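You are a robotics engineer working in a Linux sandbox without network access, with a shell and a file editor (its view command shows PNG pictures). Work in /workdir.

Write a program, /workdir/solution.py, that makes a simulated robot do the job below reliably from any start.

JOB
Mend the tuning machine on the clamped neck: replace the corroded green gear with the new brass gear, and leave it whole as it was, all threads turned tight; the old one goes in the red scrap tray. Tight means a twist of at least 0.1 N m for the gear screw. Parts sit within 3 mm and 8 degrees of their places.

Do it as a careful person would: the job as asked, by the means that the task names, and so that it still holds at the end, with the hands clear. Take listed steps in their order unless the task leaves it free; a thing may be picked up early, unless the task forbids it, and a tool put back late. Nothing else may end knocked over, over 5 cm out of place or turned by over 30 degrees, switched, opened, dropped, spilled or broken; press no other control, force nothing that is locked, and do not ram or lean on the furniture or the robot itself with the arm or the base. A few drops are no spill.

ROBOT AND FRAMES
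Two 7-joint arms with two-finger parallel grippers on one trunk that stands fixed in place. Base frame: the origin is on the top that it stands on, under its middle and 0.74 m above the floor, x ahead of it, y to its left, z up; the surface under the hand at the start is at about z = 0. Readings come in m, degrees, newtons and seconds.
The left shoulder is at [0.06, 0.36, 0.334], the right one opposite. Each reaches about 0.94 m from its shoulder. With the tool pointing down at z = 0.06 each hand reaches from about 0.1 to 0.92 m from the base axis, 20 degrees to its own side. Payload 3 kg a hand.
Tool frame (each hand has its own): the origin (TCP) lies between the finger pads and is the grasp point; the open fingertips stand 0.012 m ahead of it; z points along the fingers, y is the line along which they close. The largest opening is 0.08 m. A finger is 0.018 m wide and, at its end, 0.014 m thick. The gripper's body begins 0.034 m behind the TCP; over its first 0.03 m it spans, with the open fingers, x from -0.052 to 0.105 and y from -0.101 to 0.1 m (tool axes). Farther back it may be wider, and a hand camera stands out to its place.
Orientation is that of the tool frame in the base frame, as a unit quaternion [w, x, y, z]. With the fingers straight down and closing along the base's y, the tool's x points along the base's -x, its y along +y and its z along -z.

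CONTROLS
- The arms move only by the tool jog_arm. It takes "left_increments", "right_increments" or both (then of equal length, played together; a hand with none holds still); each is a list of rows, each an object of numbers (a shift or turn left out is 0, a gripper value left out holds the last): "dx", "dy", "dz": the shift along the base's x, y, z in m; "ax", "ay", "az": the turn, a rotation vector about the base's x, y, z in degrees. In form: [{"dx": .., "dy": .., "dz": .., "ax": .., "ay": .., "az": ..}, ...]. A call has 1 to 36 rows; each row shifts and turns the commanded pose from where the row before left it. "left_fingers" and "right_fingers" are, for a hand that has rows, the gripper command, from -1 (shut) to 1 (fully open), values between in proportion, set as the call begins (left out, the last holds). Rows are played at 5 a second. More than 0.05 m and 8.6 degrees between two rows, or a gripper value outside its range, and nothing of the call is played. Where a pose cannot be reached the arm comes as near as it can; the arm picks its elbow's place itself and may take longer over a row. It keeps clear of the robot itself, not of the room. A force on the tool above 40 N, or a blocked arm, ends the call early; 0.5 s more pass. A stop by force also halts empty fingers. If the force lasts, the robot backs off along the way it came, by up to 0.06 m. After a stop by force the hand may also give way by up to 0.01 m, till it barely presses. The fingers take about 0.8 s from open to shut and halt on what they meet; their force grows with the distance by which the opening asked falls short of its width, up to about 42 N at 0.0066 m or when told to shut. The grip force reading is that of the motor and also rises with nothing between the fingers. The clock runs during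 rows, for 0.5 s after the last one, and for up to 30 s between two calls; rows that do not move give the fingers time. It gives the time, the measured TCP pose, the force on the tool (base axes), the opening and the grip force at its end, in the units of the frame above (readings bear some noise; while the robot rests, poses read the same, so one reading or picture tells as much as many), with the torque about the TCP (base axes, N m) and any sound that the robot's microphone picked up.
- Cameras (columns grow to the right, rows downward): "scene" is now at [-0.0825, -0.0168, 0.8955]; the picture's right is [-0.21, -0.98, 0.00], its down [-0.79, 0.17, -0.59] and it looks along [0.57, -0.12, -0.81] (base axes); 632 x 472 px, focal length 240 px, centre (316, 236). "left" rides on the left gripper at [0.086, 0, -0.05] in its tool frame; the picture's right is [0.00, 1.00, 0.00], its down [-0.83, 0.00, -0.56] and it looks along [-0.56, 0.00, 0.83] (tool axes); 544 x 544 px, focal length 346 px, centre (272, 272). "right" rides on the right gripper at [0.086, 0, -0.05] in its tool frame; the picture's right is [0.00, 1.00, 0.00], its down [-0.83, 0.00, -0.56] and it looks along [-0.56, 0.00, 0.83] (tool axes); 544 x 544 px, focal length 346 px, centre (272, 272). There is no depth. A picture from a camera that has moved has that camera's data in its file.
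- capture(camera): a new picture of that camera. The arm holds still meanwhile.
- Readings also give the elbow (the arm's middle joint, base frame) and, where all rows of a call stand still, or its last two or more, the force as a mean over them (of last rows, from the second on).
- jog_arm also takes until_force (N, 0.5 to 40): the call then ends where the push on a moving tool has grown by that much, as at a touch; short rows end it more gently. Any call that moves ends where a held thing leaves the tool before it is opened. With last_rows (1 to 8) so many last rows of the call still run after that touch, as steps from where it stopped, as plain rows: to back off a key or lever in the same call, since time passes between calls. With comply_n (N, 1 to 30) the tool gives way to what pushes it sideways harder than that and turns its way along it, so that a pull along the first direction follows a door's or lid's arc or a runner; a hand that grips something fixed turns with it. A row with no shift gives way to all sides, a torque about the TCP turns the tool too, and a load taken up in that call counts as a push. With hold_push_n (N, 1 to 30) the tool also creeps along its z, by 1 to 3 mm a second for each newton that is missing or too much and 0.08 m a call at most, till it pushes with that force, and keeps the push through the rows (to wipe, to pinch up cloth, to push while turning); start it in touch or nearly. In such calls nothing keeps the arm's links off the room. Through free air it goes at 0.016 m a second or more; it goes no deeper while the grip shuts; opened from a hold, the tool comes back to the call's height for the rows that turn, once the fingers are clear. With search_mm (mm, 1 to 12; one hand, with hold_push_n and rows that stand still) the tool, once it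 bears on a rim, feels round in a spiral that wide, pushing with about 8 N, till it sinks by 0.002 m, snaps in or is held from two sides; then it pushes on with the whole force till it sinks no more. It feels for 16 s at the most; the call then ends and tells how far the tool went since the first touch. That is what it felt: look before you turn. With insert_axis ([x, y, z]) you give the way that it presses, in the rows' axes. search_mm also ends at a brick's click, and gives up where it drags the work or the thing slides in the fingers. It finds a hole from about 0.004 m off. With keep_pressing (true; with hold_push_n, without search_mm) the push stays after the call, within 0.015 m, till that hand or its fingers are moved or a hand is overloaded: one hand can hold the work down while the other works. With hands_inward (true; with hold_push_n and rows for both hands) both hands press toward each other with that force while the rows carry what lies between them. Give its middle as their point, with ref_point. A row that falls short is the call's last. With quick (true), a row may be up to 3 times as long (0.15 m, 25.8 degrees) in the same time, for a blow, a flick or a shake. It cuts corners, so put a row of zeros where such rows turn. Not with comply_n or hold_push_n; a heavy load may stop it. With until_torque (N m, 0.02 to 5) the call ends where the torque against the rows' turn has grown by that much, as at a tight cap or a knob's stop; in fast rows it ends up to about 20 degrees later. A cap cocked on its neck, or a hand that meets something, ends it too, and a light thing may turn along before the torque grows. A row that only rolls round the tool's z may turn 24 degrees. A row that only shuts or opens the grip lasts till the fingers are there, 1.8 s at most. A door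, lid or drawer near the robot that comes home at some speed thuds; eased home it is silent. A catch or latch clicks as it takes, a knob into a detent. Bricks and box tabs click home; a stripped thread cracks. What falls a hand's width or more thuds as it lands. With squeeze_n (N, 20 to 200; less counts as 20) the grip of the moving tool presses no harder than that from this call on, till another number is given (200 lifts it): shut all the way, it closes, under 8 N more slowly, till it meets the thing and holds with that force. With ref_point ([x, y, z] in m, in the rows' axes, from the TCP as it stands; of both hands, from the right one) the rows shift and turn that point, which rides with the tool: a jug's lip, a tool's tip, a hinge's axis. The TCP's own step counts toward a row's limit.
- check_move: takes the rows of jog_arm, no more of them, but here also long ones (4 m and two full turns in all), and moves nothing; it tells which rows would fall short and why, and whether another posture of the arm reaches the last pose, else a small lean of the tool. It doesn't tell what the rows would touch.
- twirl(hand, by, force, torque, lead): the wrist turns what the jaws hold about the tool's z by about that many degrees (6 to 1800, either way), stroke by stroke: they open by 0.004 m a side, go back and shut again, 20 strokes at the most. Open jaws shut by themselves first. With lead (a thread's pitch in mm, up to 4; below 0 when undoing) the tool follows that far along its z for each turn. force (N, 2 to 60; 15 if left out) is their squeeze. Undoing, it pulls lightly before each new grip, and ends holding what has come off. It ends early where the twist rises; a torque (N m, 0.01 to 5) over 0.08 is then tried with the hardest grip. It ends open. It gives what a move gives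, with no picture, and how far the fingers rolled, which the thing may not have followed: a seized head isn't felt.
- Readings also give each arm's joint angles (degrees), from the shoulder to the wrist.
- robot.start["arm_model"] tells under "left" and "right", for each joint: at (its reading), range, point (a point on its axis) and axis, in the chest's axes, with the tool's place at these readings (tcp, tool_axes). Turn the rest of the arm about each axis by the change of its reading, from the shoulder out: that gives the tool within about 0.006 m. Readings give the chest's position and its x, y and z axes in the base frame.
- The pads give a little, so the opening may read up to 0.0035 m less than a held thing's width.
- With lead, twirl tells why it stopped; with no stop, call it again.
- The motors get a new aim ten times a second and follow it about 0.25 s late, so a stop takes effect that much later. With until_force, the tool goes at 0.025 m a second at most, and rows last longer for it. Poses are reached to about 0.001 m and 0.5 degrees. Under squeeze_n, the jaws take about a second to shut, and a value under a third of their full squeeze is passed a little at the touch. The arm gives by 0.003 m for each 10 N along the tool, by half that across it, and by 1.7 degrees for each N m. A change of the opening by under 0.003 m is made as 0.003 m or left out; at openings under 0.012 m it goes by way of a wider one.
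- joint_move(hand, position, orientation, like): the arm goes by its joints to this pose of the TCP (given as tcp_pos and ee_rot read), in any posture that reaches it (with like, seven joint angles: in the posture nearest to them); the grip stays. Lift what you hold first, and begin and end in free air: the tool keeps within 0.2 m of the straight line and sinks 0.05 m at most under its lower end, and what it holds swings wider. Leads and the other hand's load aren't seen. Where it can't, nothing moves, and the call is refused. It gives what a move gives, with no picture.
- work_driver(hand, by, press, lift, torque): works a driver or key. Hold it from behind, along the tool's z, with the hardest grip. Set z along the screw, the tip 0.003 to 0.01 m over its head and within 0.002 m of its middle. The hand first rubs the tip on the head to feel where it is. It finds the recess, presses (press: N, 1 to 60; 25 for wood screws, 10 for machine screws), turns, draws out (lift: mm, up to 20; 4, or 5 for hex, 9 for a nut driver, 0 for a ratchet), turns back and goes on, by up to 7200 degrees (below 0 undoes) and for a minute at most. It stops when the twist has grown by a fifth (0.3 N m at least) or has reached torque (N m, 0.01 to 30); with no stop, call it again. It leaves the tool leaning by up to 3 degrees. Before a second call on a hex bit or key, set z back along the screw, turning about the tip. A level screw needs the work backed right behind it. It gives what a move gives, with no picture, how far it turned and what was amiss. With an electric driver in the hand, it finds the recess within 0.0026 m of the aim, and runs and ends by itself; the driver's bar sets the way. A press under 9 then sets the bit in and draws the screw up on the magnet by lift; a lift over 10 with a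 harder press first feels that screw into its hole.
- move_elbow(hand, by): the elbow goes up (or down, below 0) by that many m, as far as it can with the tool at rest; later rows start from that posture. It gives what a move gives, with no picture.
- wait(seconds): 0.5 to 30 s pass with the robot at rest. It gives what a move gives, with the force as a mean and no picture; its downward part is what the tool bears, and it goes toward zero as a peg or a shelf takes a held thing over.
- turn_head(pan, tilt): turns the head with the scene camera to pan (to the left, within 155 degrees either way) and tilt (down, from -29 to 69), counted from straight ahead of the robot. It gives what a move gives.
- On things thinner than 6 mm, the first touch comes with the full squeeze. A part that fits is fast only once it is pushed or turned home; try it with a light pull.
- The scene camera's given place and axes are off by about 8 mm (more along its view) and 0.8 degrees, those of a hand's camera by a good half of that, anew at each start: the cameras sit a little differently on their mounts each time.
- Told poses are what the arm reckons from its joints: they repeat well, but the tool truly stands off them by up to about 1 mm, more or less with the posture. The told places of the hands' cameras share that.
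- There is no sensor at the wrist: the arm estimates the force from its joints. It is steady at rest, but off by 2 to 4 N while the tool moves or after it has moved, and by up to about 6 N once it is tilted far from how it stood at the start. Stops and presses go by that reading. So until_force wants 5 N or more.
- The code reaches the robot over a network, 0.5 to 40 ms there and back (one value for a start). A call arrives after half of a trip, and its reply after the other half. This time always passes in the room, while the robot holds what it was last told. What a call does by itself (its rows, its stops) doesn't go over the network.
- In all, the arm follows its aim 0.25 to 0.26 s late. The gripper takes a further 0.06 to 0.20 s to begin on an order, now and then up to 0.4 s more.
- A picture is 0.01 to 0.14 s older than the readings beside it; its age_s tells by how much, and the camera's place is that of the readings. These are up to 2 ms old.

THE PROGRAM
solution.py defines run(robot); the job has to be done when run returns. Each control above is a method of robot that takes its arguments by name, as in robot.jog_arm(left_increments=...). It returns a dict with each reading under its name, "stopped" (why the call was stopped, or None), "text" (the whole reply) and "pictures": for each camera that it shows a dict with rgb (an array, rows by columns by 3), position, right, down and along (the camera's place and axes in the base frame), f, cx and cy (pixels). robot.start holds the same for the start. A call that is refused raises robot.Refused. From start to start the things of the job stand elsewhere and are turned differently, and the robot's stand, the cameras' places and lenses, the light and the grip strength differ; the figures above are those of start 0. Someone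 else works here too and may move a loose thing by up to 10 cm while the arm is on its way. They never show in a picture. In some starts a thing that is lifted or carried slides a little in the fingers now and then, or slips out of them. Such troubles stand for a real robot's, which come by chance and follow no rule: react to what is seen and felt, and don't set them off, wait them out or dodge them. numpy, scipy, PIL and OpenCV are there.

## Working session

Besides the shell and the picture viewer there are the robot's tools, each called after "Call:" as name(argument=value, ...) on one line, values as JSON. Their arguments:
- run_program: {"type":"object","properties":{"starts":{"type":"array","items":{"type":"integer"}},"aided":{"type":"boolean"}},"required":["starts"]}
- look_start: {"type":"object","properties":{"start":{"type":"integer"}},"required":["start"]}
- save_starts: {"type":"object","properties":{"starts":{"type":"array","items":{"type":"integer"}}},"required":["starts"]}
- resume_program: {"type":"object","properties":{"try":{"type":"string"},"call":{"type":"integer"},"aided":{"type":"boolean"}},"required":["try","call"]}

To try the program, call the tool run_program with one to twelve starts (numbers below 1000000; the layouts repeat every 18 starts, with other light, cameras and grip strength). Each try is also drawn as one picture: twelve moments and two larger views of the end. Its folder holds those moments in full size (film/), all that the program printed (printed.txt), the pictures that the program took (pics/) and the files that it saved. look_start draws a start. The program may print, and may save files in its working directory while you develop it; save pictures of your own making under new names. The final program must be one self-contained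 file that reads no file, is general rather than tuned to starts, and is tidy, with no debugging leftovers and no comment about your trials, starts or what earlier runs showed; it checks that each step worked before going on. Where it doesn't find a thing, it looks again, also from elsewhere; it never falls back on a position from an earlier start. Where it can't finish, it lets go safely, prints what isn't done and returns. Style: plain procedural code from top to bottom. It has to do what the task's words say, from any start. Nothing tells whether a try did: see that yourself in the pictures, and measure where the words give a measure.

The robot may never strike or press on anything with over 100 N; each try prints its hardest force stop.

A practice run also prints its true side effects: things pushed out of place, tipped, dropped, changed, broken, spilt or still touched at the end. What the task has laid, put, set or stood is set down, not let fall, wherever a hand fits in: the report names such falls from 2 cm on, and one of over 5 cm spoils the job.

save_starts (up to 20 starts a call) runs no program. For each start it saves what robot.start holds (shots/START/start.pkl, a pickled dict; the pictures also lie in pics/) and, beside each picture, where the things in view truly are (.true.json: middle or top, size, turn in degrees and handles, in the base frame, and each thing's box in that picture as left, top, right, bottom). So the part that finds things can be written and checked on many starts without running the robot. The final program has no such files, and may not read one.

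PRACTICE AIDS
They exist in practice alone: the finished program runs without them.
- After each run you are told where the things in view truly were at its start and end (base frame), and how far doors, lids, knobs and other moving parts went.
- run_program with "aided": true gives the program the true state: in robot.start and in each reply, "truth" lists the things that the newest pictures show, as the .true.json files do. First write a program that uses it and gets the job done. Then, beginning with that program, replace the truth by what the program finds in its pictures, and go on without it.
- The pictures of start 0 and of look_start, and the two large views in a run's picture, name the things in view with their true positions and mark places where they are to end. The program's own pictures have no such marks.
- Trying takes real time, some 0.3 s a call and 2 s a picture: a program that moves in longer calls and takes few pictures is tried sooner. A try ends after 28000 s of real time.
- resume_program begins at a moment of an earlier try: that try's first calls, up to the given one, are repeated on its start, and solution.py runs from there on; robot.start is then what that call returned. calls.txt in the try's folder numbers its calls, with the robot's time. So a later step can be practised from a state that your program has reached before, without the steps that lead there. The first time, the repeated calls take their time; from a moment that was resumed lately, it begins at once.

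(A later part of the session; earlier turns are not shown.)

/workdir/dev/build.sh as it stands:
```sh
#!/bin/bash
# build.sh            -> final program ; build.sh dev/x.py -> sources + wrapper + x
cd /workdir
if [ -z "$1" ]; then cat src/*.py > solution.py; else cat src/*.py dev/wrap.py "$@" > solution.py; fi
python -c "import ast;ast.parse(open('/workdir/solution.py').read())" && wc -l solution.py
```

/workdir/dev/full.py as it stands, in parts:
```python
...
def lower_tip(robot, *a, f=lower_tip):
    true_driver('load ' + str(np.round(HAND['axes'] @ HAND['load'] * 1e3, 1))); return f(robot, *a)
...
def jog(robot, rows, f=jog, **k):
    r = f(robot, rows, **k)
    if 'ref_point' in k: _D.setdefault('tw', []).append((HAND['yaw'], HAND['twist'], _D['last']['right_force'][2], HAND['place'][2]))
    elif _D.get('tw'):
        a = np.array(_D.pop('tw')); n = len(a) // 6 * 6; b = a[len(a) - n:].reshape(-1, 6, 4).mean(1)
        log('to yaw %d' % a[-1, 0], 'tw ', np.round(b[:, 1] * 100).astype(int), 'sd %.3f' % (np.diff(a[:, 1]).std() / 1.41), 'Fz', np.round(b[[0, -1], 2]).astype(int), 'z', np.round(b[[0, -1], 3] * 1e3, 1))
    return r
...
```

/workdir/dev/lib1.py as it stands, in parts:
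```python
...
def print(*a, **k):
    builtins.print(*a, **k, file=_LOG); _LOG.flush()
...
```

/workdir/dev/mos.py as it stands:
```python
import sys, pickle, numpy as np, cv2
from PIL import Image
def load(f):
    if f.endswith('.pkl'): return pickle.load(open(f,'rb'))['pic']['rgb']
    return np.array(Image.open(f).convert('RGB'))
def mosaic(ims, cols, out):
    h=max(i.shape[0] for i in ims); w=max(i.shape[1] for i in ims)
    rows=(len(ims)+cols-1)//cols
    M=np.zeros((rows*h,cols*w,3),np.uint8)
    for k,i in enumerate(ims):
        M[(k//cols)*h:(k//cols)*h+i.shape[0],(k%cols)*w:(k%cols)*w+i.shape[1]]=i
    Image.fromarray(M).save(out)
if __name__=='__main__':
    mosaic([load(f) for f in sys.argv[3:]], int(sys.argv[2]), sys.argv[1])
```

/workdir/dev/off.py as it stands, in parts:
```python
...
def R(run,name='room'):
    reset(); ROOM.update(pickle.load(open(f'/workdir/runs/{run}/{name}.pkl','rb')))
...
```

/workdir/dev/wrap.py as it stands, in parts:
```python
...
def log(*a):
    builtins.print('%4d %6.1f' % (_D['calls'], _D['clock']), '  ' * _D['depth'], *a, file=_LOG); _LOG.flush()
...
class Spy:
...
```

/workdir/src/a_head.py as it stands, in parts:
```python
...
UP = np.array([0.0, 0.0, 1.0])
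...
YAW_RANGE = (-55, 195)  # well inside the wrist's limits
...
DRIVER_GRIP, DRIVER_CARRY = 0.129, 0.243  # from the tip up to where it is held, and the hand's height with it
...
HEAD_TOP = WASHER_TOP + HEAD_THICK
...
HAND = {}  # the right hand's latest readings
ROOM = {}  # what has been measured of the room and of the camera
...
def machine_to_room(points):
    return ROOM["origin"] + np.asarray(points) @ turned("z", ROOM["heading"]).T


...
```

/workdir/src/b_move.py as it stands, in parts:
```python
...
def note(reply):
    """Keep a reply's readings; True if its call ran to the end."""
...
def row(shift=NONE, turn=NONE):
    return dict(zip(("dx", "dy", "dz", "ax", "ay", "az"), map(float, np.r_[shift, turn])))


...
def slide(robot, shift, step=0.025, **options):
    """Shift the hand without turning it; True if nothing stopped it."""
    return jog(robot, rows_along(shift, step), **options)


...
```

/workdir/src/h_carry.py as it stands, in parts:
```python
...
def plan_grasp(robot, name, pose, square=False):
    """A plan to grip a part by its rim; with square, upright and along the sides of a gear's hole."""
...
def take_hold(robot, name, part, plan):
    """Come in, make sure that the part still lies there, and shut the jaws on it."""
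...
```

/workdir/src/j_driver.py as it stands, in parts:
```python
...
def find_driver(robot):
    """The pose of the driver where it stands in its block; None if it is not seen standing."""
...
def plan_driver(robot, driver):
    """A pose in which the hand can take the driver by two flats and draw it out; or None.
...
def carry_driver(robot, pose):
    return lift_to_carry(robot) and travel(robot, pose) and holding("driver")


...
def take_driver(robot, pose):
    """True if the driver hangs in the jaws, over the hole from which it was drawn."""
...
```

```bash
cd /workdir && dev/D $(cd runs; ls -d 038_*) | grep -v -E "TRUE load|< plan_driver" | cut -c1-190
```

```text
== 038_start43
 110.5  GRIP 39.8
 539.1  = post_seen v79 -> (0.2 0.0 -0.2)
 540.9  = post_seen v80 -> (0.0 -0.1 -0.2)
 546.1  STOP row 23 TOUCH (-0.5 1.4 205.2) [0.3, -0.3, 0.6] 0.0253
 578.0  to yaw 87 tw  [ 4 10 12  8  9 39] sd 0.094 Fz [4 4] z [204.8 203.4]
 578.0  < drive_screw  -> 0.2408
 600.5  STOP row 22 TOUCH (-336.3 -90.2 132.7) [0.0, -0.8, 2.4] 0.0248
 617.4  < tighten_screw  -> None
 617.4  TRUE end h [ -36.2  31.6 -141.7] room (-336.0 -89.4 82.0) yaw 175.0 tilt 1 [0.004, 0.159] screw 94.0
 617.4  TRUE new brass gear (-0.0 0.6 66.0) 88.0 0
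 617.4  TRUE thick gear washer (-0.0 0.6 72.0) -161.0 0
 617.4  TRUE gear screw (-0.0 0.6 71.0) 94.0 0
 620.5  END
== 038_start44
 110.5  GRIP 27.6
 590.3  = post_seen v79 -> (0.1 0.0 0.5)
 592.2  = post_seen v80 -> (0.1 0.0 0.2)
 597.0  STOP row 21 TOUCH (2.0 1.1 206.1) [-0.5, 1.1, 2.7] 0.025
 643.4  to yaw 51 tw  [-20 -25 -19  -9  4  8  13  16  30] sd 0.039 Fz [6 2] z [205.5 204. ]
 643.4  < drive_screw  -> 0.2283
 648.9  ELBOW [-0.037, -0.4348, 0.637] [35.3, -36.6, -3.6, 165.5, 3.8, 59.4, 32.0] [(1.1 -2.6 243.3), 58.1, 9.85]
 668.1  STOP row 22 TOUCH (-336.3 -90.0 133.1) [0.4, -0.8, 2.7] 0.0248
 685.2  < tighten_screw  -> None
 685.2  TRUE end h [ -37.1  31.9 -141.4] room (-337.2 -89.2 82.0) yaw 179.0 tilt 1 [0.004, 0.159] screw 58.0
 685.2  TRUE new brass gear (-1.2 0.8 66.0) 173.0 0
 685.2  TRUE thick gear washer (-0.2 0.8 72.0) 168.0 0
 685.2  TRUE gear screw (-1.2 0.8 71.0) 58.0 0
 688.4  END
== 038_start45
 105.8  GRIP 27.3
 571.8  = post_seen v84 -> (0.2 -0.2 0.0)
 573.5  = post_seen v85 -> (0.1 -0.1 0.0)
 575.3  = post_seen v86 -> (0.3 -0.3 0.1)
 580.5  STOP row 20 TOUCH (0.2 0.7 205.2) [0.5, 2.0, 2.8] 0.0248
 612.9  to yaw 85 tw  [ 9 10 16 12 15 30] sd 0.063 Fz [5 4] z [204.9 203.9]
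 612.9  < drive_screw  -> 0.2225
 636.6  STOP row 20 TOUCH (-335.2 -89.2 132.9) [-1.2, 0.7, 1.9] 0.0248
 653.1  < tighten_screw  -> None
 653.1  TRUE end h [ -39.2  34.  -142. ] room (-336.2 -91.2 82.0) yaw 178.0 tilt 2 [0.004, 0.159] screw 92.0
 653.1  TRUE new brass gear (-1.2 0.8 66.0) -91.0 0
 653.1  TRUE thick gear washer (-0.2 1.8 72.0) -174.0 0
 653.1  TRUE gear screw (-1.2 0.8 71.0) 92.0 0
 656.2  END
== 038_start46
 108.2  GRIP 23.3
 548.9  = post_seen v78 -> (-0.3 -0.1 0.3)
 550.7  = post_seen v79 -> (-0.2 -0.2 0.4)
 556.1  STOP row 24 TOUCH (1.7 0.8 205.0) [-2.2, 0.6, 0.0] 0.025
 588.0  to yaw 87 tw  [-6 -5  1 17 17 30] sd 0.044 Fz [6 6] z [204.2 203.6]
 588.0  < drive_screw  -> 0.2358
 593.5  ELBOW [-0.0559, -0.409, 0.635] [26.4, -37.2, 5.6, 165.7, 10.8, 60.0, 29.8] [(1.6 -2.4 243.0), 94.29, 10.23]
 610.5  STOP row 20 TOUCH (-338.2 -89.6 134.2) [3.4, 0.2, -1.6] 0.025
 627.1  < tighten_screw  -> None
 627.1  TRUE end h [ -37.3  32.2 -141.2] room (-332.7 -88.7 82.0) yaw 174.0 tilt 1 [0.004, 0.159] screw -86.0
 627.1  TRUE new brass gear (1.3 0.3 66.0) -6.0 0
 627.1  TRUE thick gear washer (1.3 1.3 72.0) 40.0 0
 627.1  TRUE gear screw (1.3 0.3 71.0) -86.0 0
 630.2  END
== 038_start47
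 107.1  GRIP 29.6
 527.4  = post_seen v77 -> (0.1 0.1 0.1)
 529.2  = post_seen v78 -> (-0.0 0.1 0.0)
 534.2  STOP row 22 TOUCH (-0.7 1.2 204.1) [-0.2, -2.4, 0.0] 0.0249
 574.8  to yaw 63 tw  [-16 -19 -20 -11  1  6  18  27] sd 0.083 Fz [7 4] z [204.1 203.4]
 574.8  < drive_screw  -> 0.2217
 599.4  STOP row 20 TOUCH (-337.0 -88.5 132.6) [2.8, -0.6, 2.1] 0.0249
 616.2  < tighten_screw  -> None
 616.2  TRUE end h [ -37.5  32.6 -141.3] room (-337.0 -89.0 82.0) yaw 179.0 tilt 1 [0.004, 0.159] screw 71.0
 616.2  TRUE new brass gear (-1.0 1.0 66.0) 84.0 0
 616.2  TRUE thick gear washer (-1.0 1.0 72.0) 179.0 0
 616.2  TRUE gear screw (-1.0 1.0 71.0) 71.0 0
 619.2  END
== 038_start48
 101.3  GRIP 26.1
 546.3  = post_seen v81 -> (-0.1 -0.2 0.3)
 548.1  = post_seen v82 -> (0.1 -0.0 0.3)
 552.9  STOP row 21 TOUCH (2.0 2.0 205.4) [0.0, 0.1, 1.6] 0.0248
 595.1  to yaw 57 tw  [ 5 10  9  5  4  0 12 22 26] sd 0.043 Fz [5 4] z [205.1 203.2]
 595.1  < drive_screw  -> 0.2417
 600.5  ELBOW [-0.05, -0.4131, 0.637] [28.1, -36.5, 3.9, 165.4, 9.2, 59.8, 28.5] [(0.3 -2.9 242.4), 64.16, 9.902]
 617.4  STOP row 21 TOUCH (-336.8 -90.2 132.8) [2.4, -1.1, 1.3] 0.0248
 633.9  < tighten_screw  -> None
 633.9  TRUE end h [ -38.3  32.1 -141.1] room (-338.0 -90.4 82.0) yaw 178.0 tilt 2 [0.004, 0.159] screw 64.0
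 633.9  TRUE new brass gear (-1.0 -0.4 66.0) -91.0 0
 633.9  TRUE thick gear washer (-1.0 -1.4 72.0) 170.0 0
 633.9  TRUE gear screw (-1.0 -0.4 71.0) 64.0 0
 637.0  END
== 038_start49
 110.4  GRIP 31.6
 578.5  = post_seen v84 -> (0.1 -0.2 -0.0)
 580.3  = post_seen v85 -> (0.1 -0.2 0.2)
 582.1  = post_seen v86 -> (0.0 -0.2 -0.1)
 587.7  STOP row 21 TOUCH (1.5 0.9 205.1) [2.0, -0.2, 0.0] 0.0252
 622.5  to yaw 79 tw  [-3 -8 -4 -4 -8 19 30] sd 0.068 Fz [5 2] z [204.6 202.9]
 622.5  < drive_screw  -> 0.2442
 627.9  ELBOW [-0.0579, -0.4079, 0.6349] [25.9, -37.4, 6.0, 165.9, 11.2, 59.9, 29.7] [(1.1 -1.4 243.4), 86.74, 10.23]
 646.9  STOP row 18 TOUCH (-335.9 -91.5 132.7) [0.0, 0.5, -0.3] 0.0248
 663.7  < tighten_screw  -> None
 663.7  TRUE end h [ -36.3  32.1 -140.7] room (-335.8 -92.1 82.0) yaw 175.0 tilt 1 [0.004, 0.159] screw -4.0
 663.7  TRUE new brass gear (0.2 -1.1 66.0) 87.0 0
 663.7  TRUE thick gear washer (1.2 -1.1 72.0) 83.0 0
 663.7  TRUE gear screw (0.2 -1.1 71.0) -4.0 0
 666.8  END
== 038_start50
 103.7  GRIP 26.0
 521.8  = post_seen v77 -> (0.6 0.0 0.3)
 523.6  = post_seen v78 -> (0.1 0.0 0.1)
 525.4  = post_seen v79 -> (0.5 0.1 0.2)
 530.4  STOP row 18 TOUCH (0.4 1.0 206.1) [0.4, 1.0, 3.8] 0.0249
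 564.6  to yaw 81 tw  [ 3  9 13 15 19 16 30] sd 0.065 Fz [6 1] z [205.3 203.9]
 564.6  < drive_screw  -> 0.2317
 570.1  ELBOW [-0.059, -0.4061, 0.6349] [25.4, -37.4, 6.5, 166.0, 11.7, 59.9, 31.8] [(1.8 -0.0 243.4), 88.53, 10.31]
 590.0  STOP row 22 TOUCH (-336.5 -90.5 133.2) [1.5, 1.9, 2.5] 0.0249
 607.0  < tighten_screw  -> None
 607.0  TRUE end h [ -36.5  30.9 -140.7] room (-336.9 -90.9 82.0) yaw 172.0 tilt 2 [0.004, 0.159] screw 88.0
 607.0  TRUE new brass gear (0.1 -0.9 66.0) -95.0 0
 607.0  TRUE thick gear washer (0.1 -1.9 72.0) -169.0 0
 607.0  TRUE gear screw (0.1 -0.9 71.0) 88.0 0
 610.0  END
== 038_start51
 104.3  GRIP 24.6
 572.1  = post_seen v85 -> (-0.1 -0.3 0.1)
 573.9  = post_seen v86 -> (0.2 -0.3 -0.1)
 578.7  STOP row 21 TOUCH (0.1 -0.6 205.0) [-0.2, 0.0, 2.9] 0.0249
 618.3  to yaw 65 tw  [-12 -16 -10  -4  6  8  17  29] sd 0.088 Fz [5 3] z [205.  203.8]
 618.3  < drive_screw  -> 0.2333
 623.7  ELBOW [-0.0518, -0.4101, 0.636] [27.5, -36.7, 5.0, 165.5, 9.2, 59.9, 27.1] [(-0.8 -1.1 242.5), 72.36, 9.939]
 640.2  STOP row 18 TOUCH (-336.3 -89.5 133.3) [-1.8, -2.8, 3.7] 0.0249
 657.1  < tighten_screw  -> None
 657.1  TRUE end h [ -37.4  30.6 -140.4] room (-336.6 -89.1 82.0) yaw 179.0 tilt 1 [0.004, 0.159] screw 72.0
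 657.1  TRUE new brass gear (-0.6 -0.1 66.0) -96.0 0
 657.1  TRUE thick gear washer (-0.6 0.9 72.0) -167.0 0
 657.1  TRUE gear screw (-0.6 -0.1 71.0) 72.0 0
 660.2  END
== 038_start52
 100.6  GRIP 32.8
 537.1  = post_seen v77 -> (-0.1 -0.0 -0.1)
 538.9  = post_seen v78 -> (-0.1 -0.0 -0.0)
 540.8  = post_seen v79 -> (0.0 -0.1 0.0)
 546.5  STOP row 22 TOUCH (-0.3 -1.0 204.9) [-1.0, 0.6, 0.6] 0.0248
 583.1  to yaw 77 tw  [-5 -4 -3 -2 -2 19 29] sd 0.053 Fz [5 4] z [204.6 203.7]
 583.1  < drive_screw  -> 0.24
 588.6  ELBOW [-0.0549, -0.4069, 0.636] [26.4, -36.9, 6.1, 165.7, 10.3, 59.8, 27.0] [(-1.9 -0.6 242.6), 84.22, 10.32]
 607.8  STOP row 20 TOUCH (-336.8 -88.8 133.1) [0.4, 1.1, 2.1] 0.0248
 624.8  < tighten_screw  -> None
 624.8  TRUE end h [ -37.7  30.9 -141.3] room (-335.3 -88.8 82.0) yaw 178.0 tilt 1 [0.004, 0.159] screw 84.0
 624.8  TRUE new brass gear (0.7 0.2 66.0) -2.0 0
 624.8  TRUE thick gear washer (-0.3 0.2 72.0) -169.0 0
 624.8  TRUE gear screw (0.7 0.2 71.0) 84.0 0
 627.9  END
== 038_start53
 107.4  GRIP 40.3
 509.3  ELBOW [-0.0549, -0.4099, 0.636] [27.0, -37.1, 5.1, 165.7, 10.1, 59.9, 28.0] [(-296.2 -123.9 223.4), -0.1094, 34.3]
 531.0  = post_seen v77 -> (-0.0 -0.3 -0.1)
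 532.8  = post_seen v78 -> (0.2 -0.2 0.1)
 534.5  = post_seen v79 -> (0.1 -0.2 -0.0)
 539.7  STOP row 23 TOUCH (-0.2 2.2 204.3) [1.2, -0.4, 2.7] 0.0248
 570.8  to yaw 89 tw  [-6 -6 -6  1 16 29] sd 0.088 Fz [7 5] z [204.  203.2]
 570.8  < drive_screw  -> 0.2233
 576.2  ELBOW [-0.0331, -0.4409, 0.6358] [37.1, -36.8, -5.9, 165.5, 2.8, 59.7, 33.5] [(2.5 0.2 242.9), 96.34, 9.991]
 592.8  STOP row 20 TOUCH (-335.2 -90.5 132.5) [1.0, -1.1, 2.6] 0.0248
 609.5  < tighten_screw  -> None
 609.5  TRUE end h [ -38.9  34.5 -140.7] room (-335.7 -91.4 82.0) yaw 178.0 tilt 1 [0.004, 0.159] screw 96.0
 609.5  TRUE new brass gear (-0.7 -0.4 66.0) 87.0 0
 609.5  TRUE thick gear washer (0.3 -0.4 72.0) -163.0 0
 609.5  TRUE gear screw (-0.7 -0.4 71.0) 96.0 0
 612.5  END
== 038_start54
 110.7  GRIP 21.8
 114.1  ELBOW [0.3009, -0.414, 0.5481] [-25.3, 37.3, 40.8, 116.9, -39.7, 39.1, -154.1] [(-0.3 0.1 86.4), -55.28, -0.6574]
 567.5  = post_seen v82 -> (-0.1 -0.1 0.3)
 569.3  = post_seen v83 -> (-0.4 -0.1 -0.0)
 571.1  = post_seen v84 -> (-0.4 -0.1 0.0)
 577.0  STOP row 24 TOUCH (-0.1 1.4 205.2) [0.7, -0.6, -0.2] 0.0258
 595.7  to yaw 123 tw  [17 11 36] sd 0.043 Fz [7 5] z [205.1 204.1]
 595.7  < drive_screw  -> 0.2383
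 619.0  STOP row 22 TOUCH (-335.2 -90.0 133.3) [-0.2, 0.2, -0.5] 0.0248
 635.7  < tighten_screw  -> None
 635.7  TRUE end h [ -37.2  30.3 -141.4] room (-336.3 -90.1 82.0) yaw 174.0 tilt 1 [0.004, 0.159] screw 132.0
 635.7  TRUE new brass gear (-0.3 -0.1 66.0) 89.0 0
 635.7  TRUE thick gear washer (-0.3 -1.1 72.0) -170.0 0
 635.7  TRUE gear screw (-0.3 -0.1 71.0) 132.0 0
 638.7  END
```

```bash
cd /workdir && grep -n -B6 -A10 -E "STOP" runs/038_start53/log.txt | grep -v -E "fit_part|resting_pose" | grep -B6 -A10 -v -E "changed by as much|^--|[0-9]-" | cut -c1-220 | head -60
```

```text
205- 328  400.7  < put_back_screw  -> None
206- 328  400.7  > run_screw_home 
207- 328  400.7    > turn_screw  7 True
208- 333  408.1      = post_seen v67 -> (-0.2 0.1 -0.3)
209- 336  411.7      = post_seen v68 -> (-0.1 0.0 -0.2)
210- 339  413.4      = post_seen v69 -> (-0.2 0.0 -0.2)
211: 347  425.3      STOP stopped in row 1 (right hand): the force on the tool passed its limit at 40 N (the readings are from after the stop); the commanded pose is now the me (-0.5 -0.2 89.4) [-6.7, -3.1, 8.0] 0.0095
212- 384  480.1    < turn_screw  -> True
213- 384  480.1       TRUE gear screw (-0.7 -0.4 71.0) 113.0 0
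214- 389  483.7      = post_seen v70 -> (-0.2 0.4 -0.3)
215- 392  485.4      = post_seen v71 -> (-0.2 0.4 -0.2)
216- 395  487.2      = post_seen v72 -> (0.2 0.4 -0.1)
217: 397  492.6      STOP stopped in row 21 (right hand): the force on the tool changed by as much as was asked; the commanded pose now lies on the row's line, as far along as  (-0.3 1.0 90.0) [0.2, -1.2, 3.1] 0.0
218- 399  494.4    = feel_head  -> 0.078
219- 399  494.4  < run_screw_home  -> None
220- 399  494.4  > tighten_screw 
221- 399  494.4    > find_driver 
```

```bash
cd /workdir && for r in runs/038_*; do echo $r $(grep GRIP $r/log.txt | awk '{print $4}') "| screw" $(awk '/> run_screw_home/{p=1} p&&/TRUE gear screw/' $r/log.txt | awk '{print $(NF-1)}') "| gear" $(grep "TRUE new brass" $r/log.txt | tail -3 | awk '{print $(NF-1)}') "| picks" $(grep -c "> pick_up" $r/log.txt) "| stops" $(grep STOP $r/log.txt | grep -v -c "changed by as much"); done; cat dev/drv1.py dev/drv3.py; grep -il -E "crack|strip" runs/0*/calls.txt runs/0*/log.txt 2>/dev/null | head
```

```text
runs/038_start43 39.8 | screw 107.0 94.0 | gear 90.0 90.0 88.0 | picks 4 | stops 0
runs/038_start44 27.6 | screw 118.0 58.0 | gear -180.0 -180.0 173.0 | picks 5 | stops 0
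runs/038_start45 27.3 | screw 100.0 92.0 | gear -90.0 -90.0 -91.0 | picks 5 | stops 0
runs/038_start46 23.3 | screw -38.0 -86.0 | gear 1.0 1.0 -6.0 | picks 4 | stops 0
runs/038_start47 29.6 | screw 123.0 71.0 | gear 90.0 90.0 84.0 | picks 4 | stops 1
runs/038_start48 26.1 | screw 97.0 64.0 | gear -87.0 -87.0 -91.0 | picks 5 | stops 1
runs/038_start49 31.6 | screw 19.0 -4.0 | gear 90.0 90.0 87.0 | picks 5 | stops 0
runs/038_start50 26.0 | screw 141.0 88.0 | gear -90.0 -90.0 -95.0 | picks 4 | stops 1
runs/038_start51 24.6 | screw 126.0 72.0 | gear -90.0 -90.0 -96.0 | picks 6 | stops 1
runs/038_start52 32.8 | screw 106.0 84.0 | gear 0.0 0.0 -2.0 | picks 4 | stops 1
runs/038_start53 40.3 | screw 113.0 96.0 | gear 90.0 90.0 87.0 | picks 4 | stops 1
runs/038_start54 21.8 | screw 140.0 132.0 | gear 90.0 90.0 89.0 | picks 5 | stops 0
def run(robot):
    robot = Spy(robot)
    ROOM.update(mount=np.zeros(7), white=np.ones(3), offset=NONE, droop=0.0, obstacles={}, places={}); HAND['part'] = None
    note(robot.start); survey(robot); save_room()
    G = ROOM['origin']; D = G + [-0.335, -0.091, 0]; top = D + 0.15 * UP
    for z in (0.138, 0.2, 0.23):
        for tilt in (0, -15, -30):
            log(z, tilt, [(yaw, int(in_reach(robot, (D + z * UP, yaw, tilt))), round(clearance((D + z * UP, yaw, tilt), 0.04) * 1e3)) for yaw in (-30, 0, 60, 120, 180)])
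    robot.check_move(right_increments=rows_through(poses_between(hand_pose(), (D + 0.22 * UP, 0, 0), 0.05))); log(_D['last']['text'][:600])
    for target, d, yaw, tilt in ((top, 0.15, 0, CAMERA_LEAN), (top + [0, 0.02, 0], 0.15, 0, CAMERA_LEAN), (D + 0.08 * UP, 0.2, 180, 0), (D + 0.08 * UP, 0.25, 0, 70), (D + 0.08 * UP, 0.25, 90, 70)):
        look(robot, target, d, yaw, tilt); log('view', _D['n'], fmt(hand_pose()))
def run(robot):
    robot = Spy(robot)
    ROOM.update(pickle.load(open('/workdir/runs/033_start0/room.pkl', 'rb'))); HAND['part'] = None
    note(robot.start)
    def st(tag):
        r = _D['last']; robot.capture(camera='right'); t = _D['truth']['green cross screwdriver']
        log(tag, 'yaw %.1f' % HAND['yaw'], mm(HAND['place']), 'tq', r['right_wrist_torque'], 'F', r['right_force'], 'screw', _D['truth']['gear screw']['yaw'], 'drv', t['yaw'], t['foot_top_z'], t['tilt'])
    note(robot.wait(seconds=0.5)); st('start')
    for k in range(5):
        jog(robot, [row(turn=1 * UP)]); st('back')
    for k in range(6):
        jog(robot, [row(0.0015 * UP)]); st('up')
```

View /workdir/runs/038_start44/film.png

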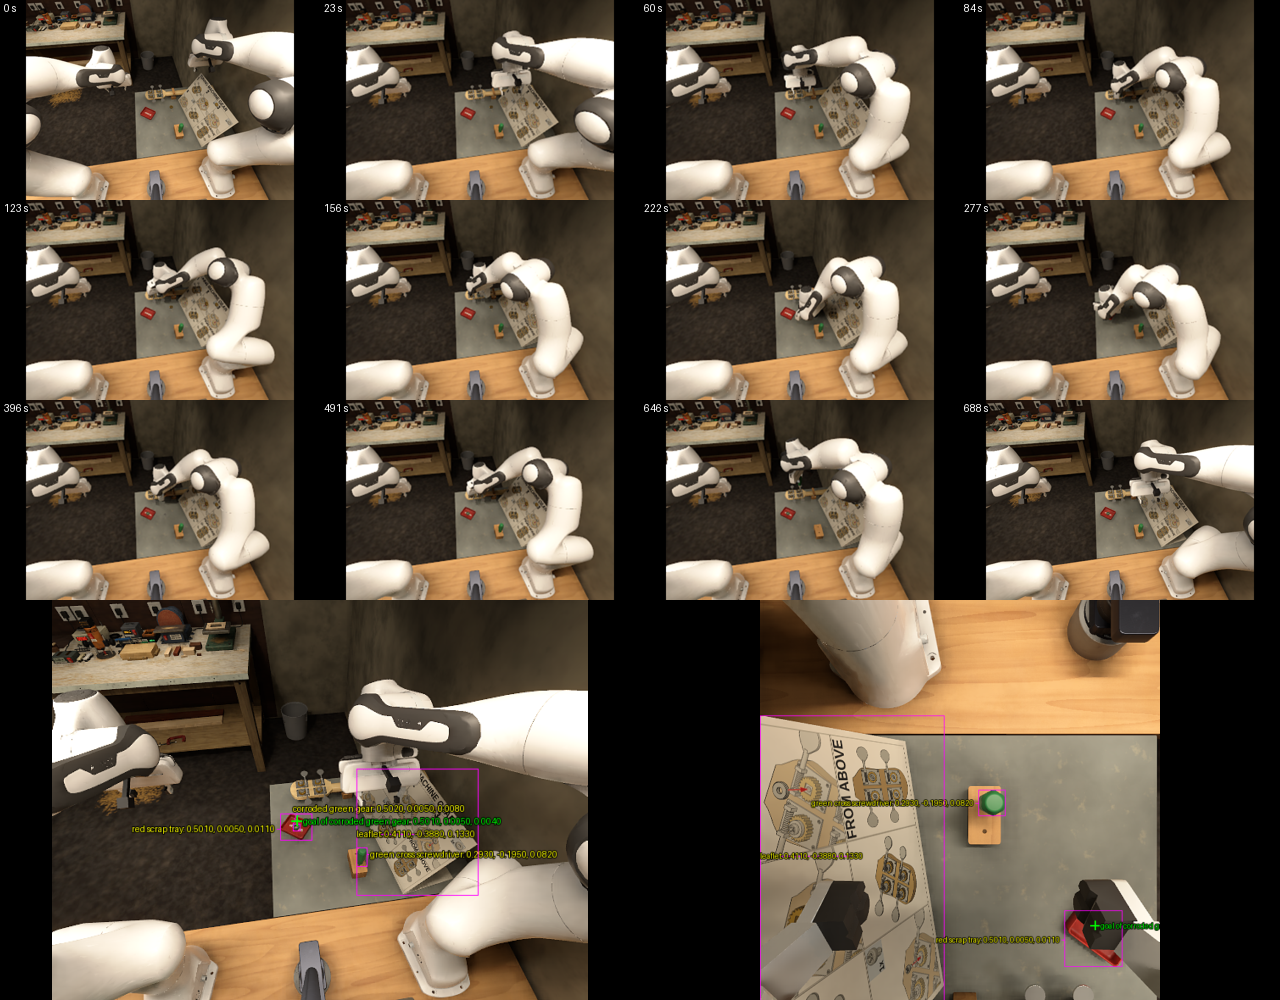

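```bash
cd /workdir && grep -n -E "> tighten_screw" runs/038_start44/log.txt runs/038_start50/log.txt && sed -n 1,5p runs/038_start44/calls.txt | cut -c1-200 && cat > dev/over.py <<'E'
def run(robot):
    robot = Spy(robot)
    ROOM.update(pickle.load(open('/workdir/runs/038_start44/room.pkl', 'rb'))); HAND['part'] = None
    note(robot.start)
    def st(tag):
        r = robot.wait(seconds=1.0); robot.capture(camera='right'); T = _D['truth']
        log(tag, 'yaw %.1f' % HAND['yaw'], 'tq', r['right_wrist_torque'], 'F', r['right_force'], [(n[:8], T[n]['yaw'], T[n]['tilt']) for n in T if n in ('gear screw', 'new brass gear', 'thick gear washer', 'green cross screwdriver')])
    pose = plan_driver(robot, find_driver(robot)); take_driver(robot, pose)
    carry_driver(robot, (ROOM["origin"] + DRIVER_CARRY * UP, YAW_RANGE[1] - 30, HAND["tilt"]))
    st('above')
    lower_tip(robot, post_seen, HEAD_TOP); slide(robot, -0.003 * UP, 0.001)
    while HAND['yaw'] > -40:
        tw = []
        for k in range(6):
            jog(robot, [row(turn=-2 * UP)], ref_point=(HAND["axes"] @ HAND["load"]).tolist()); tw.append(HAND['twist'])
            t = _D['last']['text']
            if 'ound' in t or 'crack' in t: log(t[-300:])
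        st('mean %.2f' % np.mean(tw))
E
dev/build.sh dev/over.py
```

```text
runs/038_start44/log.txt:215: 419  552.6  > tighten_screw 
runs/038_start50/log.txt:197: 399  484.8  > tighten_screw 
1 1.0 s jog_arm
2 3.5 s jog_arm
3 4.4 s jog_arm
4 5.2 s jog_arm
5 7.5 s jog_arm
1465 solution.py
```

Call:
resume_program(try="runs/038_start44", call=419, aided=true)

```text
start 44: the program ran to its end; ended at 713 s after 182 calls; force stops 0; side effects: tm driver is still touched; picture: runs/039_start44/film.png
truly, at the start (base frame, m): new brass gear middle [0.54, -0.189, 0.004], turned -133.0 degrees; thick gear washer middle [0.629, -0.105, 0.072], turned 180.0 degrees; gear screw middle [0.629, -0.105, 0.071], turned 180.0 degrees; corroded green gear middle [0.629, -0.105, 0.066], turned 180.0 degrees; tray top [0.501, 0.005, 0.004], turned 54.0 degrees; leaflet middle [0.411, -0.388, 0.133], turned -171.0 degrees; red scrap tray middle [0.501, 0.005, 0.011], turned 54.0 degrees; green cross screwdriver middle [0.294, -0.196, 0.082], turned 180.0 degrees
truly, at the end (base frame, m): new brass gear middle [0.629, -0.105, 0.066], turned 173.0 degrees; thick gear washer middle [0.629, -0.105, 0.072], turned 152.0 degrees; gear screw middle [0.629, -0.105, 0.071], turned 17.0 degrees; corroded green gear middle [0.502, 0.005, 0.008], turned 76.0 degrees; tray top [0.501, 0.005, 0.004], turned 54.0 degrees; green cross screwdriver middle [0.624, -0.1, 0.152], turned -169.0 degrees; red scrap tray middle [0.501, 0.005, 0.011], turned 54.0 degrees; leaflet middle [0.411, -0.388, 0.133], turned -171.0 degrees
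```

```bash
cd /workdir && cut -c1-260 runs/039_start44/log.txt
```

```text
  26  589.5  above yaw 165.3 tq [0.06, -0.05, -0.14] F [-0.6, 0.7, 1.6] [('new bras', 177.0, 0), ('thick ge', 180.0, 0), ('gear scr', 118.0, 0), ('green cr', -14.0, 0)]
  37  601.3  STOP stopped in row 22 (right hand): the force on the tool changed by as much as was asked; the commanded pose now lies on the row's line, as far along as  (0.2 0.6 205.2) [-0.7, 0.3, 3.0] 0.025
  46  608.5  mean -0.19 yaw 153.4 tq [-0.14, 0.05, -0.14] F [-2.3, 0.7, 7.7] [('new bras', 177.0, 0), ('thick ge', 180.0, 0), ('gear scr', 118.0, 0), ('green cr', -26.0, 1)]
  54  614.5  mean -0.15 yaw 141.3 tq [-0.08, -0.05, -0.13] F [-2.7, 0.3, 7.7] [('new bras', 177.0, 0), ('thick ge', 180.0, 0), ('gear scr', 118.0, 0), ('green cr', -38.0, 0)]
  62  620.7  mean -0.13 yaw 129.2 tq [-0.11, -0.01, -0.12] F [-1.9, 0.9, 7.9] [('new bras', 177.0, 0), ('thick ge', 180.0, 0), ('gear scr', 118.0, 0), ('green cr', -50.0, 1)]
  70  626.8  mean -0.10 yaw 117.3 tq [0.09, 0.07, -0.08] F [-1.3, 0.3, 6.8] [('new bras', 177.0, 0), ('thick ge', 180.0, 0), ('gear scr', 118.0, 0), ('green cr', -62.0, 0)]
  78  633.1  mean -0.09 yaw 105.8 tq [-0.1, 0.15, -0.08] F [-1.8, 1.7, 6.8] [('new bras', 177.0, 0), ('thick ge', 178.0, 0), ('gear scr', 112.0, 0), ('green cr', -74.0, 1)]
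  86  639.4  mean 0.09 yaw 93.9 tq [0.02, 0.15, -0.01] F [-1.6, 0.8, 7.2] [('new bras', 176.0, 0), ('thick ge', 175.0, 0), ('gear scr', 100.0, 0), ('green cr', -86.0, 1)]
  94  645.5  mean 0.13 yaw 81.8 tq [0.09, 0.26, 0.0] F [-2.0, 0.7, 6.8] [('new bras', 175.0, 0), ('thick ge', 172.0, 0), ('gear scr', 88.0, 0), ('green cr', -98.0, 0)]
 102  651.5  mean 0.27 yaw 70.0 tq [0.03, 0.28, 0.03] F [-1.3, 1.5, 4.5] [('new bras', 174.0, 0), ('thick ge', 169.0, 0), ('gear scr', 76.0, 0), ('green cr', -110.0, 1)]
 110  657.8  mean 0.30 yaw 58.5 tq [0.1, -0.04, 0.21] F [-2.4, 1.1, 5.4] [('new bras', 173.0, 0), ('thick ge', 165.0, 0), ('gear scr', 65.0, 0), ('green cr', -121.0, 1)]
 118  663.9  mean 0.45 yaw 46.3 tq [0.04, -0.17, 0.21] F [-2.1, 2.2, 5.6] [('new bras', 173.0, 0), ('thick ge', 163.0, 0), ('gear scr', 53.0, 0), ('green cr', -133.0, 0)]
 126  670.1  mean 0.47 yaw 34.3 tq [0.17, 0.05, 0.09] F [-1.0, 2.5, 6.1] [('new bras', 172.0, 0), ('thick ge', 160.0, 0), ('gear scr', 42.0, 0), ('green cr', -144.0, 1)]
 134  676.2  mean 0.57 yaw 22.4 tq [0.18, 0.11, 0.22] F [-1.6, 1.2, 5.5] [('new bras', 172.0, 0), ('thick ge', 158.0, 0), ('gear scr', 32.0, 0), ('green cr', -154.0, 1)]
 142  682.4  mean 0.52 yaw 10.5 tq [0.04, -0.19, 0.24] F [-2.2, 1.1, 5.7] [('new bras', 172.0, 0), ('thick ge', 155.0, 0), ('gear scr', 27.0, 0), ('green cr', -160.0, 1)]
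 150  688.5  mean 0.55 yaw -1.6 tq [0.04, -0.15, 0.3] F [-0.7, 1.6, 5.1] [('new bras', 172.0, 0), ('thick ge', 154.0, 0), ('gear scr', 22.0, 0), ('green cr', -164.0, 2)]
 158  694.5  mean 0.51 yaw -13.7 tq [-0.04, -0.07, 0.37] F [-0.2, 2.1, 4.9] [('new bras', 173.0, 0), ('thick ge', 153.0, 0), ('gear scr', 19.0, 0), ('green cr', -167.0, 2)]
 166  700.6  mean 0.40 yaw -26.2 tq [-0.2, -0.06, 0.18] F [-1.8, 2.7, 5.2] [('new bras', 173.0, 0), ('thick ge', 152.0, 0), ('gear scr', 17.0, 0), ('green cr', -169.0, 3)]
 174  706.9  mean 0.18 yaw -38.6 tq [-0.05, -0.16, 0.16] F [-1.2, 2.3, 5.8] [('new bras', 173.0, 0), ('thick ge', 153.0, 0), ('gear scr', 17.0, 0), ('green cr', -168.0, 4)]
 182  713.0  mean 0.26 yaw -49.9 tq [-0.03, -0.09, 0.36] F [0.4, 0.9, 5.0] [('new bras', 173.0, 0), ('thick ge', 152.0, 0), ('gear scr', 17.0, 0), ('green cr', -169.0, 5)]
```

```bash
cd /workdir && for r in 47 48 50 51 52; do echo == $r; grep -A12 STOP runs/038_start$r/log.txt | grep -v -E "fit_part|resting_pose|part_in_views" | awk '/STOP/ && !/changed by as much/{c=7} c-->0' | cut -c1-210; done; for r in runs/038_*; do echo $r $(grep screw_in_washer $r/log.txt | awk '{print $NF}'); done
```

```text
== 47
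 281  335.5      STOP stopped in row 3 (right hand): it sank and bears again, or is held from two sides; the commanded pose is now the measured one (0.2 1.0 74.3) [0.7, -2.7, 0.3] 0.0268
 283  337.9    < put_on_post  -> True
 283  337.9    > locate  new gear
 294  348.9    < locate  -> [[(-0.3 0.5 66.0), h-0.5 l0.0], [v56, v57, v58]]
 294  348.9       TRUE new brass gear (-1.0 1.0 66.0) 90.0 0
 294  348.9      = post_seen v56 -> (-0.5 0.3 0.1)
 294  348.9      = post_seen v57 -> (-0.2 0.2 0.1)
== 48
 288  349.2      STOP stopped in row 3 (right hand): it sank and bears again, or is held from two sides; the commanded pose is now the measured one (0.2 -0.6 76.0) [0.0, 0.9, 1.4] 0.0266
 290  351.5    < put_on_post  -> True
 290  351.5    > locate  new gear
 300  361.7    < locate  -> [[(-0.2 -0.2 66.0), h2.4 l0.0], [v56, v57, v58]]
 300  361.7       TRUE new brass gear (-1.0 -0.4 66.0) -87.0 0
 300  361.7      = post_seen v56 -> (-0.2 -0.2 0.4)
 300  361.7      = post_seen v57 -> (-0.3 -0.2 0.3)
== 50
 276  330.0      STOP stopped in row 3 (right hand): it sank and bears again, or is held from two sides; the commanded pose is now the measured one (-0.1 0.6 74.6) [0.3, -0.1, 1.4] 0.027
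 278  332.2    < put_on_post  -> True
 278  332.2    > locate  new gear
 289  343.1    < locate  -> [[(-0.1 -0.1 66.0), h-0.7 l0.0], [v55, v56, v57]]
 289  343.1       TRUE new brass gear (0.1 -0.9 66.0) -90.0 0
 289  343.1      = post_seen v55 -> (-0.3 -0.0 0.4)
 289  343.1      = post_seen v56 -> (0.1 -0.0 0.2)
== 51
 283  338.1      STOP stopped in row 9 (right hand): the held thing left the tool; the commanded pose is now the measured one (-129.5 21.2 48.9) [-1.2, 1.2, -0.8] 0.0
 283  338.1    < pick_up  -> False
 283  338.1    > locate  new gear
 293  347.2    < locate  -> [[(-130.1 20.5 4.0), h-0.3 l0.0], [v55, v56, v57]]
 293  347.2       TRUE new brass gear (-130.6 19.9 4.0) -180.0 0
--
 317  377.8      STOP stopped in row 26 (right hand): the force on the tool changed by as much as was asked; the commanded pose now lies on the row's line, as far along as  (0.3 -0.1 76.6) [0.0, -0.6, 3.2] 0.02
== 52
 268  333.7      STOP stopped in row 3 (right hand): it sank and bears again, or is held from two sides; the commanded pose is now the measured one (-0.2 0.5 75.0) [-0.2, 0.4, 2.9] 0.0267
 270  336.0    < put_on_post  -> True
 270  336.0    > locate  new gear
 281  347.3    < locate  -> [[(-0.3 0.4 66.0), h0.3 l0.0], [v53, v54, v55]]
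 281  347.3       TRUE new brass gear (0.7 0.2 66.0) 0.0 0
 281  347.3      = post_seen v53 -> (0.0 0.1 0.3)
 281  347.3      = post_seen v54 -> (0.1 -0.1 0.1)
runs/038_start43 0.5856] 0.5869] 0.5903] 0.5757]
runs/038_start44 0.5303] 0.5329] 0.4943] 0.512]
runs/038_start45 0.5644] 0.5621] 0.5526] 0.6047]
runs/038_start46 0.5622] 0.5588] 0.5633] 0.5605]
runs/038_start47 0.5247] 0.5213] 0.5433] 0.5256]
runs/038_start48 0.5352] 0.5125] 0.5271] 0.531]
runs/038_start49 0.5209] 0.555] 0.5242] 0.5056]
runs/038_start50 0.5682] 0.5688] 0.5819] 0.5815]
runs/038_start51 0.5201] 0.493] 0.5286] 0.5499]
runs/038_start52 0.5728] 0.5946] 0.571] 0.5544]
runs/038_start53 0.5583] 0.5234] 0.5337] 0.5518]
runs/038_start54 0.5502] 0.5282] 0.5174] 0.5199]
```

```bash
cd /workdir && for r in runs/02[0-4]_* runs/038_*; do [ -f $r/log.txt ] && awk -v r=$r '/> pick_up/{part=$0; sub(/.*pick_up +/,"",part); part=substr(part,1,9)} /left the tool/{s=$0; sub(/.*measured one/,"",s); print r, part, s; c=1} c&&/TRUE/{print "      ", $0; n++; if(part!~/washer/||n%2==0)c=0}' $r/log.txt; done | cut -c1-150; for r in 44 45 48 49 54; do echo == $r; dev/L 038_start$r | grep -E "pick_up|> (take|scrap|fit|put_back_s)" | cut -c1-100; done
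```

```text
runs/021_start8 new gear   (-207.2 18.9 99.4) [-1.0, 1.4, -0.7] 0.0
        294  375.1       TRUE new brass gear (-213.6 18.5 4.0) 178.0 0
runs/021_start8 new gear   (-214.7 19.8 34.7) [-1.3, 1.3, -0.7] 0.0
        313  400.6       TRUE new brass gear (-212.6 18.5 4.0) 178.0 0
runs/038_start51 new gear   (-129.5 21.2 48.9) [-1.2, 1.2, -0.8] 0.0
        293  347.2       TRUE new brass gear (-130.6 19.9 4.0) -180.0 0
== 44
 156  186.4  > take_off_screw 
 176  212.4  < pick_up  -> True
 193  234.4  > scrap_old_gear 
 216  264.7  < pick_up  -> True
 237  292.5  > fit_new_gear 
 258  324.7  < pick_up  -> True
 285  362.4  < pick_up  -> True
 315  410.7  > put_back_screw 
 334  435.1  < pick_up  -> True
 434  564.9  > take_driver  [(-335.2 -91.1 133.0), -1.692, 10]
== 45
 160  184.2  > take_off_screw 
 180  210.3  < pick_up  -> True
 198  231.9  > scrap_old_gear 
 221  261.4  < pick_up  -> True
 242  286.9  > fit_new_gear 
 264  317.7  < pick_up  -> True
 290  352.9  < pick_up  -> True
 319  384.1  > put_back_screw 
 341  410.9  < pick_up  -> True
 454  546.6  > take_driver  [(-335.2 -91.1 133.0), -2.681, 10]
== 48
 146  174.7  > take_off_screw 
 166  200.4  < pick_up  -> True
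 183  221.6  > scrap_old_gear 
 206  250.7  < pick_up  -> True
 227  276.4  > fit_new_gear 
 246  300.4  < pick_up  -> True
 271  330.9  < pick_up  -> True
 300  361.7  > put_back_screw 
 319  385.5  < pick_up  -> True
 436  521.8  > take_driver  [(-335.0 -92.5 133.0), -2.993, 10]
== 49
 157  184.4  > take_off_screw 
 177  209.8  < pick_up  -> True
 194  231.2  > scrap_old_gear 
 217  260.6  < pick_up  -> True
 238  286.2  > fit_new_gear 
 260  316.9  < pick_up  -> True
 289  356.5  < pick_up  -> True
 314  385.0  > put_back_screw 
 334  412.3  < pick_up  -> True
 453  553.7  > take_driver  [(-335.0 -92.3 133.0), -5.327, 10]
== 54
 165  187.3  > take_off_screw 
 185  211.8  < pick_up  -> True
 203  233.8  > scrap_old_gear 
 226  262.7  < pick_up  -> True
 247  287.7  > fit_new_gear 
 270  322.4  < pick_up  -> True
 298  358.8  < pick_up  -> True
 327  389.8  > put_back_screw 
 346  416.9  < pick_up  -> True
 448  543.1  > take_driver  [(-334.8 -91.7 133.0), -6.184, 10]
```

```bash
cd /workdir && cat > dev/moved.py <<'E'
import glob,re,numpy as np
for r in sorted(glob.glob('runs/01[5-9]_*')+glob.glob('runs/02[0-4]_*')+glob.glob('runs/038_*')):
    try: L=open(r+'/log.txt').read()
    except: continue
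    if '> fit_new_gear' not in L: continue
    i=L.find('> fit_new_gear'); j=L.find('< pick_up  -> True',i)
    P=[tuple(map(float,m.split())) for m in re.findall(r'TRUE new brass gear \(([^)]*)\)',L[:j if j>0 else None])]
    T=re.findall(r'TRUE corroded[a-z ]* \(([^)]*)\)',L)
    mv=max(np.hypot(p[0]-P[0][0],p[1]-P[0][1]) for p in P)
    print(r[5:],P[0][:2],'moved to %s by %.0f'%(P[-1][:2],mv) if mv>3 else '', 'takehold fails',len(re.findall(r'= take_hold.*False',L)))
E
python dev/moved.py | awk '{print}' | cut -c1-120
```

```text
019_start0 (-78.8, 13.4)  takehold fails 0
019_start1 (-258.5, 53.4)  takehold fails 1
020_start0 (-78.9, 13.5)  takehold fails 0
020_start1 (-258.4, 53.4)  takehold fails 0
020_start2 (-217.2, -14.9)  takehold fails 1
020_start3 (-101.5, -91.2)  takehold fails 0
020_start4 (-225.4, -62.4)  takehold fails 0
020_start5 (-167.9, -24.4)  takehold fails 0
021_start0 (-78.9, 13.4)  takehold fails 0
021_start1 (-258.5, 53.4)  takehold fails 0
021_start11 (-117.1, -60.2)  takehold fails 0
021_start12 (-125.2, 65.4)  takehold fails 0
021_start13 (-104.5, 45.1)  takehold fails 0
021_start14 (-156.9, 73.6)  takehold fails 0
021_start15 (-120.1, 76.5) moved to (-158.1, 124.5) by 61 takehold fails 1
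021_start8 (-88.6, -83.5)  takehold fails 0
021_start9 (-89.7, 63.6)  takehold fails 0
022_start10 (-179.2, -6.7)  takehold fails 0
022_start16 (-143.7, 74.1)  takehold fails 0
022_start17 (-206.8, -24.8)  takehold fails 0
022_start18 (-77.3, 12.1)  takehold fails 0
022_start20 (-217.4, -14.1)  takehold fails 0
022_start24 (-74.3, -94.7) moved to (-49.3, -43.7) by 57 takehold fails 1
022_start25 (-201.3, 65.8)  takehold fails 0
022_start26 (-89.5, -83.9)  takehold fails 0
022_start28 (-178.3, -6.9)  takehold fails 0
022_start29 (-117.6, -59.5)  takehold fails 0
022_start6 (-73.3, -94.9)  takehold fails 0
022_start7 (-201.5, 66.5)  takehold fails 0
038_start43 (-201.0, 66.6)  takehold fails 0
038_start44 (-90.2, -83.2)  takehold fails 0
038_start45 (-92.2, 65.8)  takehold fails 0
038_start46 (-177.7, -5.7)  takehold fails 0
038_start47 (-118.0, -59.0)  takehold fails 0
038_start48 (-126.0, 65.6)  takehold fails 0
038_start49 (-103.8, 43.9)  takehold fails 0
038_start50 (-155.9, 73.1)  takehold fails 0
038_start51 (-120.6, 74.9)  takehold fails 0
038_start52 (-142.3, 74.2)  takehold fails 0
038_start53 (-207.7, -25.4)  takehold fails 0
038_start54 (-78.3, 12.9)  takehold fails 0
```

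```bash
cd /workdir && for r in 019_start1 020_start2; do echo == $r; grep -B8 -A12 "= take_hold.*False" runs/$r/log.txt | grep -v -E "resting_pose|part_in_views" | cut -c1-200; done | grep -v "fit_part" | head -50
```

```text
== 019_start1
 534  633.8    < locate  -> [[(-132.9 20.9 2.0), h-2.7 l0.0], [v107, v108]]
 534  633.8       TRUE thick gear washer (-132.5 21.4 2.0) 109.0 0
 534  633.8       TRUE gear screw (-131.5 21.4 7.0) 56.0 0
 535  633.8    = plan_grasp  washer [(-132.9 20.9 2.0), h-2.7 l0.0] -> [[(-132.9 20.9 12.7), 19.89, 0], (-132.9 20.9 47.7), 0.027]
 535  633.8    > pick_up  washer [(-132.9 20.9 2.0), h-2.7 l0.0] [[(-132.9 20.9 12.7), 19.89, 0], (-132.9 20.9 47.7), 0.027]
 542  645.4        STOP stopped in row 1 (right hand): the force on the tool passed its limit at 40 N (the readings are from after the stop); the commanded pose is now the me (-133.5 21.5 12.3) [-0.7,
 544  647.8      = take_hold  washer [(-132.9 20.9 2.0), h-2.7 l0.0] [[(-132.9 20.9 12.7), 19.89, 0], (-132.9 20.9 47.7), 0.027] -> False
 544  647.8    < pick_up  -> False
 544  647.8    > locate  washer
== 020_start2
 265  359.5    < locate  -> [[(95.5 46.9 68.3), h-22.6 l13.2], [v49, v50]]
 265  359.5       TRUE new brass gear (-0.2 0.1 66.0) -180.0 0
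 265  359.5      = post_seen v49 -> (-0.0 -1.2 -0.2)
 265  359.5      = post_seen v50 -> (-0.2 -1.2 -0.7)
 265  359.5    = on_post new gear [(95.5 46.9 68.3), h-22.6 l13.2] [v49, v50] 0.062 -> False
 266  359.5    = plan_grasp  new gear [(95.5 46.9 68.3), h-22.6 l13.2] -> [[(95.5 46.9 79.6), 15.97, 15], (95.5 46.9 114.6), 0.037]
 266  359.5    > pick_up  new gear [(95.5 46.9 68.3), h-22.6 l13.2] [[(95.5 46.9 79.6), 15.97, 15], (95.5 46.9 114.6), 0.037]
 270  365.8      = take_hold  new gear [(95.5 46.9 68.3), h-22.6 l13.2] [[(95.5 46.9 79.6), 15.97, 15], (95.5 46.9 114.6), 0.037] -> False
 270  365.8    < pick_up  -> False
 270  365.8    > locate  new gear
 275  371.8      SHORT [(138.4 61.9 138.6), 0, 34.25] [(114.6 47.5 144.1), 0.1976, 16.91]
```

```bash
cd /workdir && export OMP_NUM_THREADS=1 OPENBLAS_NUM_THREADS=1 && cat > dev/reach.py <<'E'
import sys; sys.path.insert(0,'/workdir/dev')
exec(open('/workdir/dev/off.py').read())
R('038_start44')
for k in list(ROOM['obstacles']):
    if k not in ('machine','tall'): del ROOM['obstacles'][k]
in_reach=lambda robot,pose: True
xs=np.arange(-90,-9,10); 
print('     '+''.join('%9d'%x for x in xs))
for y in range(int(sys.argv[1]),int(sys.argv[2]),-15):
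    out=''
    for x in xs:
        t=time.time()
        p=plan_grasp(None,'new gear',(machine_to_room([x/1e3,y/1e3,0.004]),np.eye(3)))
        out+='%9s'%('-' if p is None else '%d/%d'%(p[0][1],p[0][2]))
    print('%4d '%y+out,'%.1fs'%(time.time()-t),flush=True)
E
(python dev/reach.py 135 0 > /tmp/a.txt &  python dev/reach.py 0 -150 > /tmp/b.txt; wait); cat /tmp/a.txt /tmp/b.txt
```

```text
           -90      -80      -70      -60      -50      -40      -30      -20      -10
 135     -20/0    -50/0    -50/0  -30/-12  -40/-12  -50/-12  -50/-12    89/30    89/30 0.3s
 120     -30/0    -40/0  -50/-12  -50/-12  -50/-12   129/30   129/30    89/45    89/45 0.4s
 105     -20/0  -20/-12   149/15   129/30   139/30   139/30   139/45        -        - 0.4s
  90    129/30   129/30   139/30   139/30   139/45   139/45        -        -        - 0.4s
  75    139/30   139/30   139/30   139/45        -        -        -        -        - 0.4s
  60    169/30   159/30   149/45        -        -        -        -        -        - 0.5s
  45    179/30   179/30   179/45        -        -        -        -        -        - 0.5s
  30    179/30   179/30   179/45        -        -        -        -        -        - 0.5s
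  15    179/30   179/30   179/45        -        -        -        -        -        - 0.6s
           -90      -80      -70      -60      -50      -40      -30      -20      -10
   0    179/30   179/30   179/45        -        -        -        -        -        - 0.6s
 -15    179/30   179/30   179/45        -        -        -        -        -        - 0.6s
 -30    189/30   189/30   189/45        -        -        -        -        -        - 0.6s
 -45    189/30   189/30   189/45   189/45        -        -        -        -        - 0.6s
 -60     9/-12   189/30   189/30   189/45        -        -        -        -        - 0.6s
 -75    169/30   169/45        -        -        -        -        -        -        - 0.6s
 -90         -        -        -        -        -        -        -        -        - 0.5s
-105         -        -        -        -        -        -        -        -        - 0.5s
-120         -        -        -        -        -        -        -        -        - 0.5s
-135         -        -        -        -        -        -        -        -        - 0.5s
```

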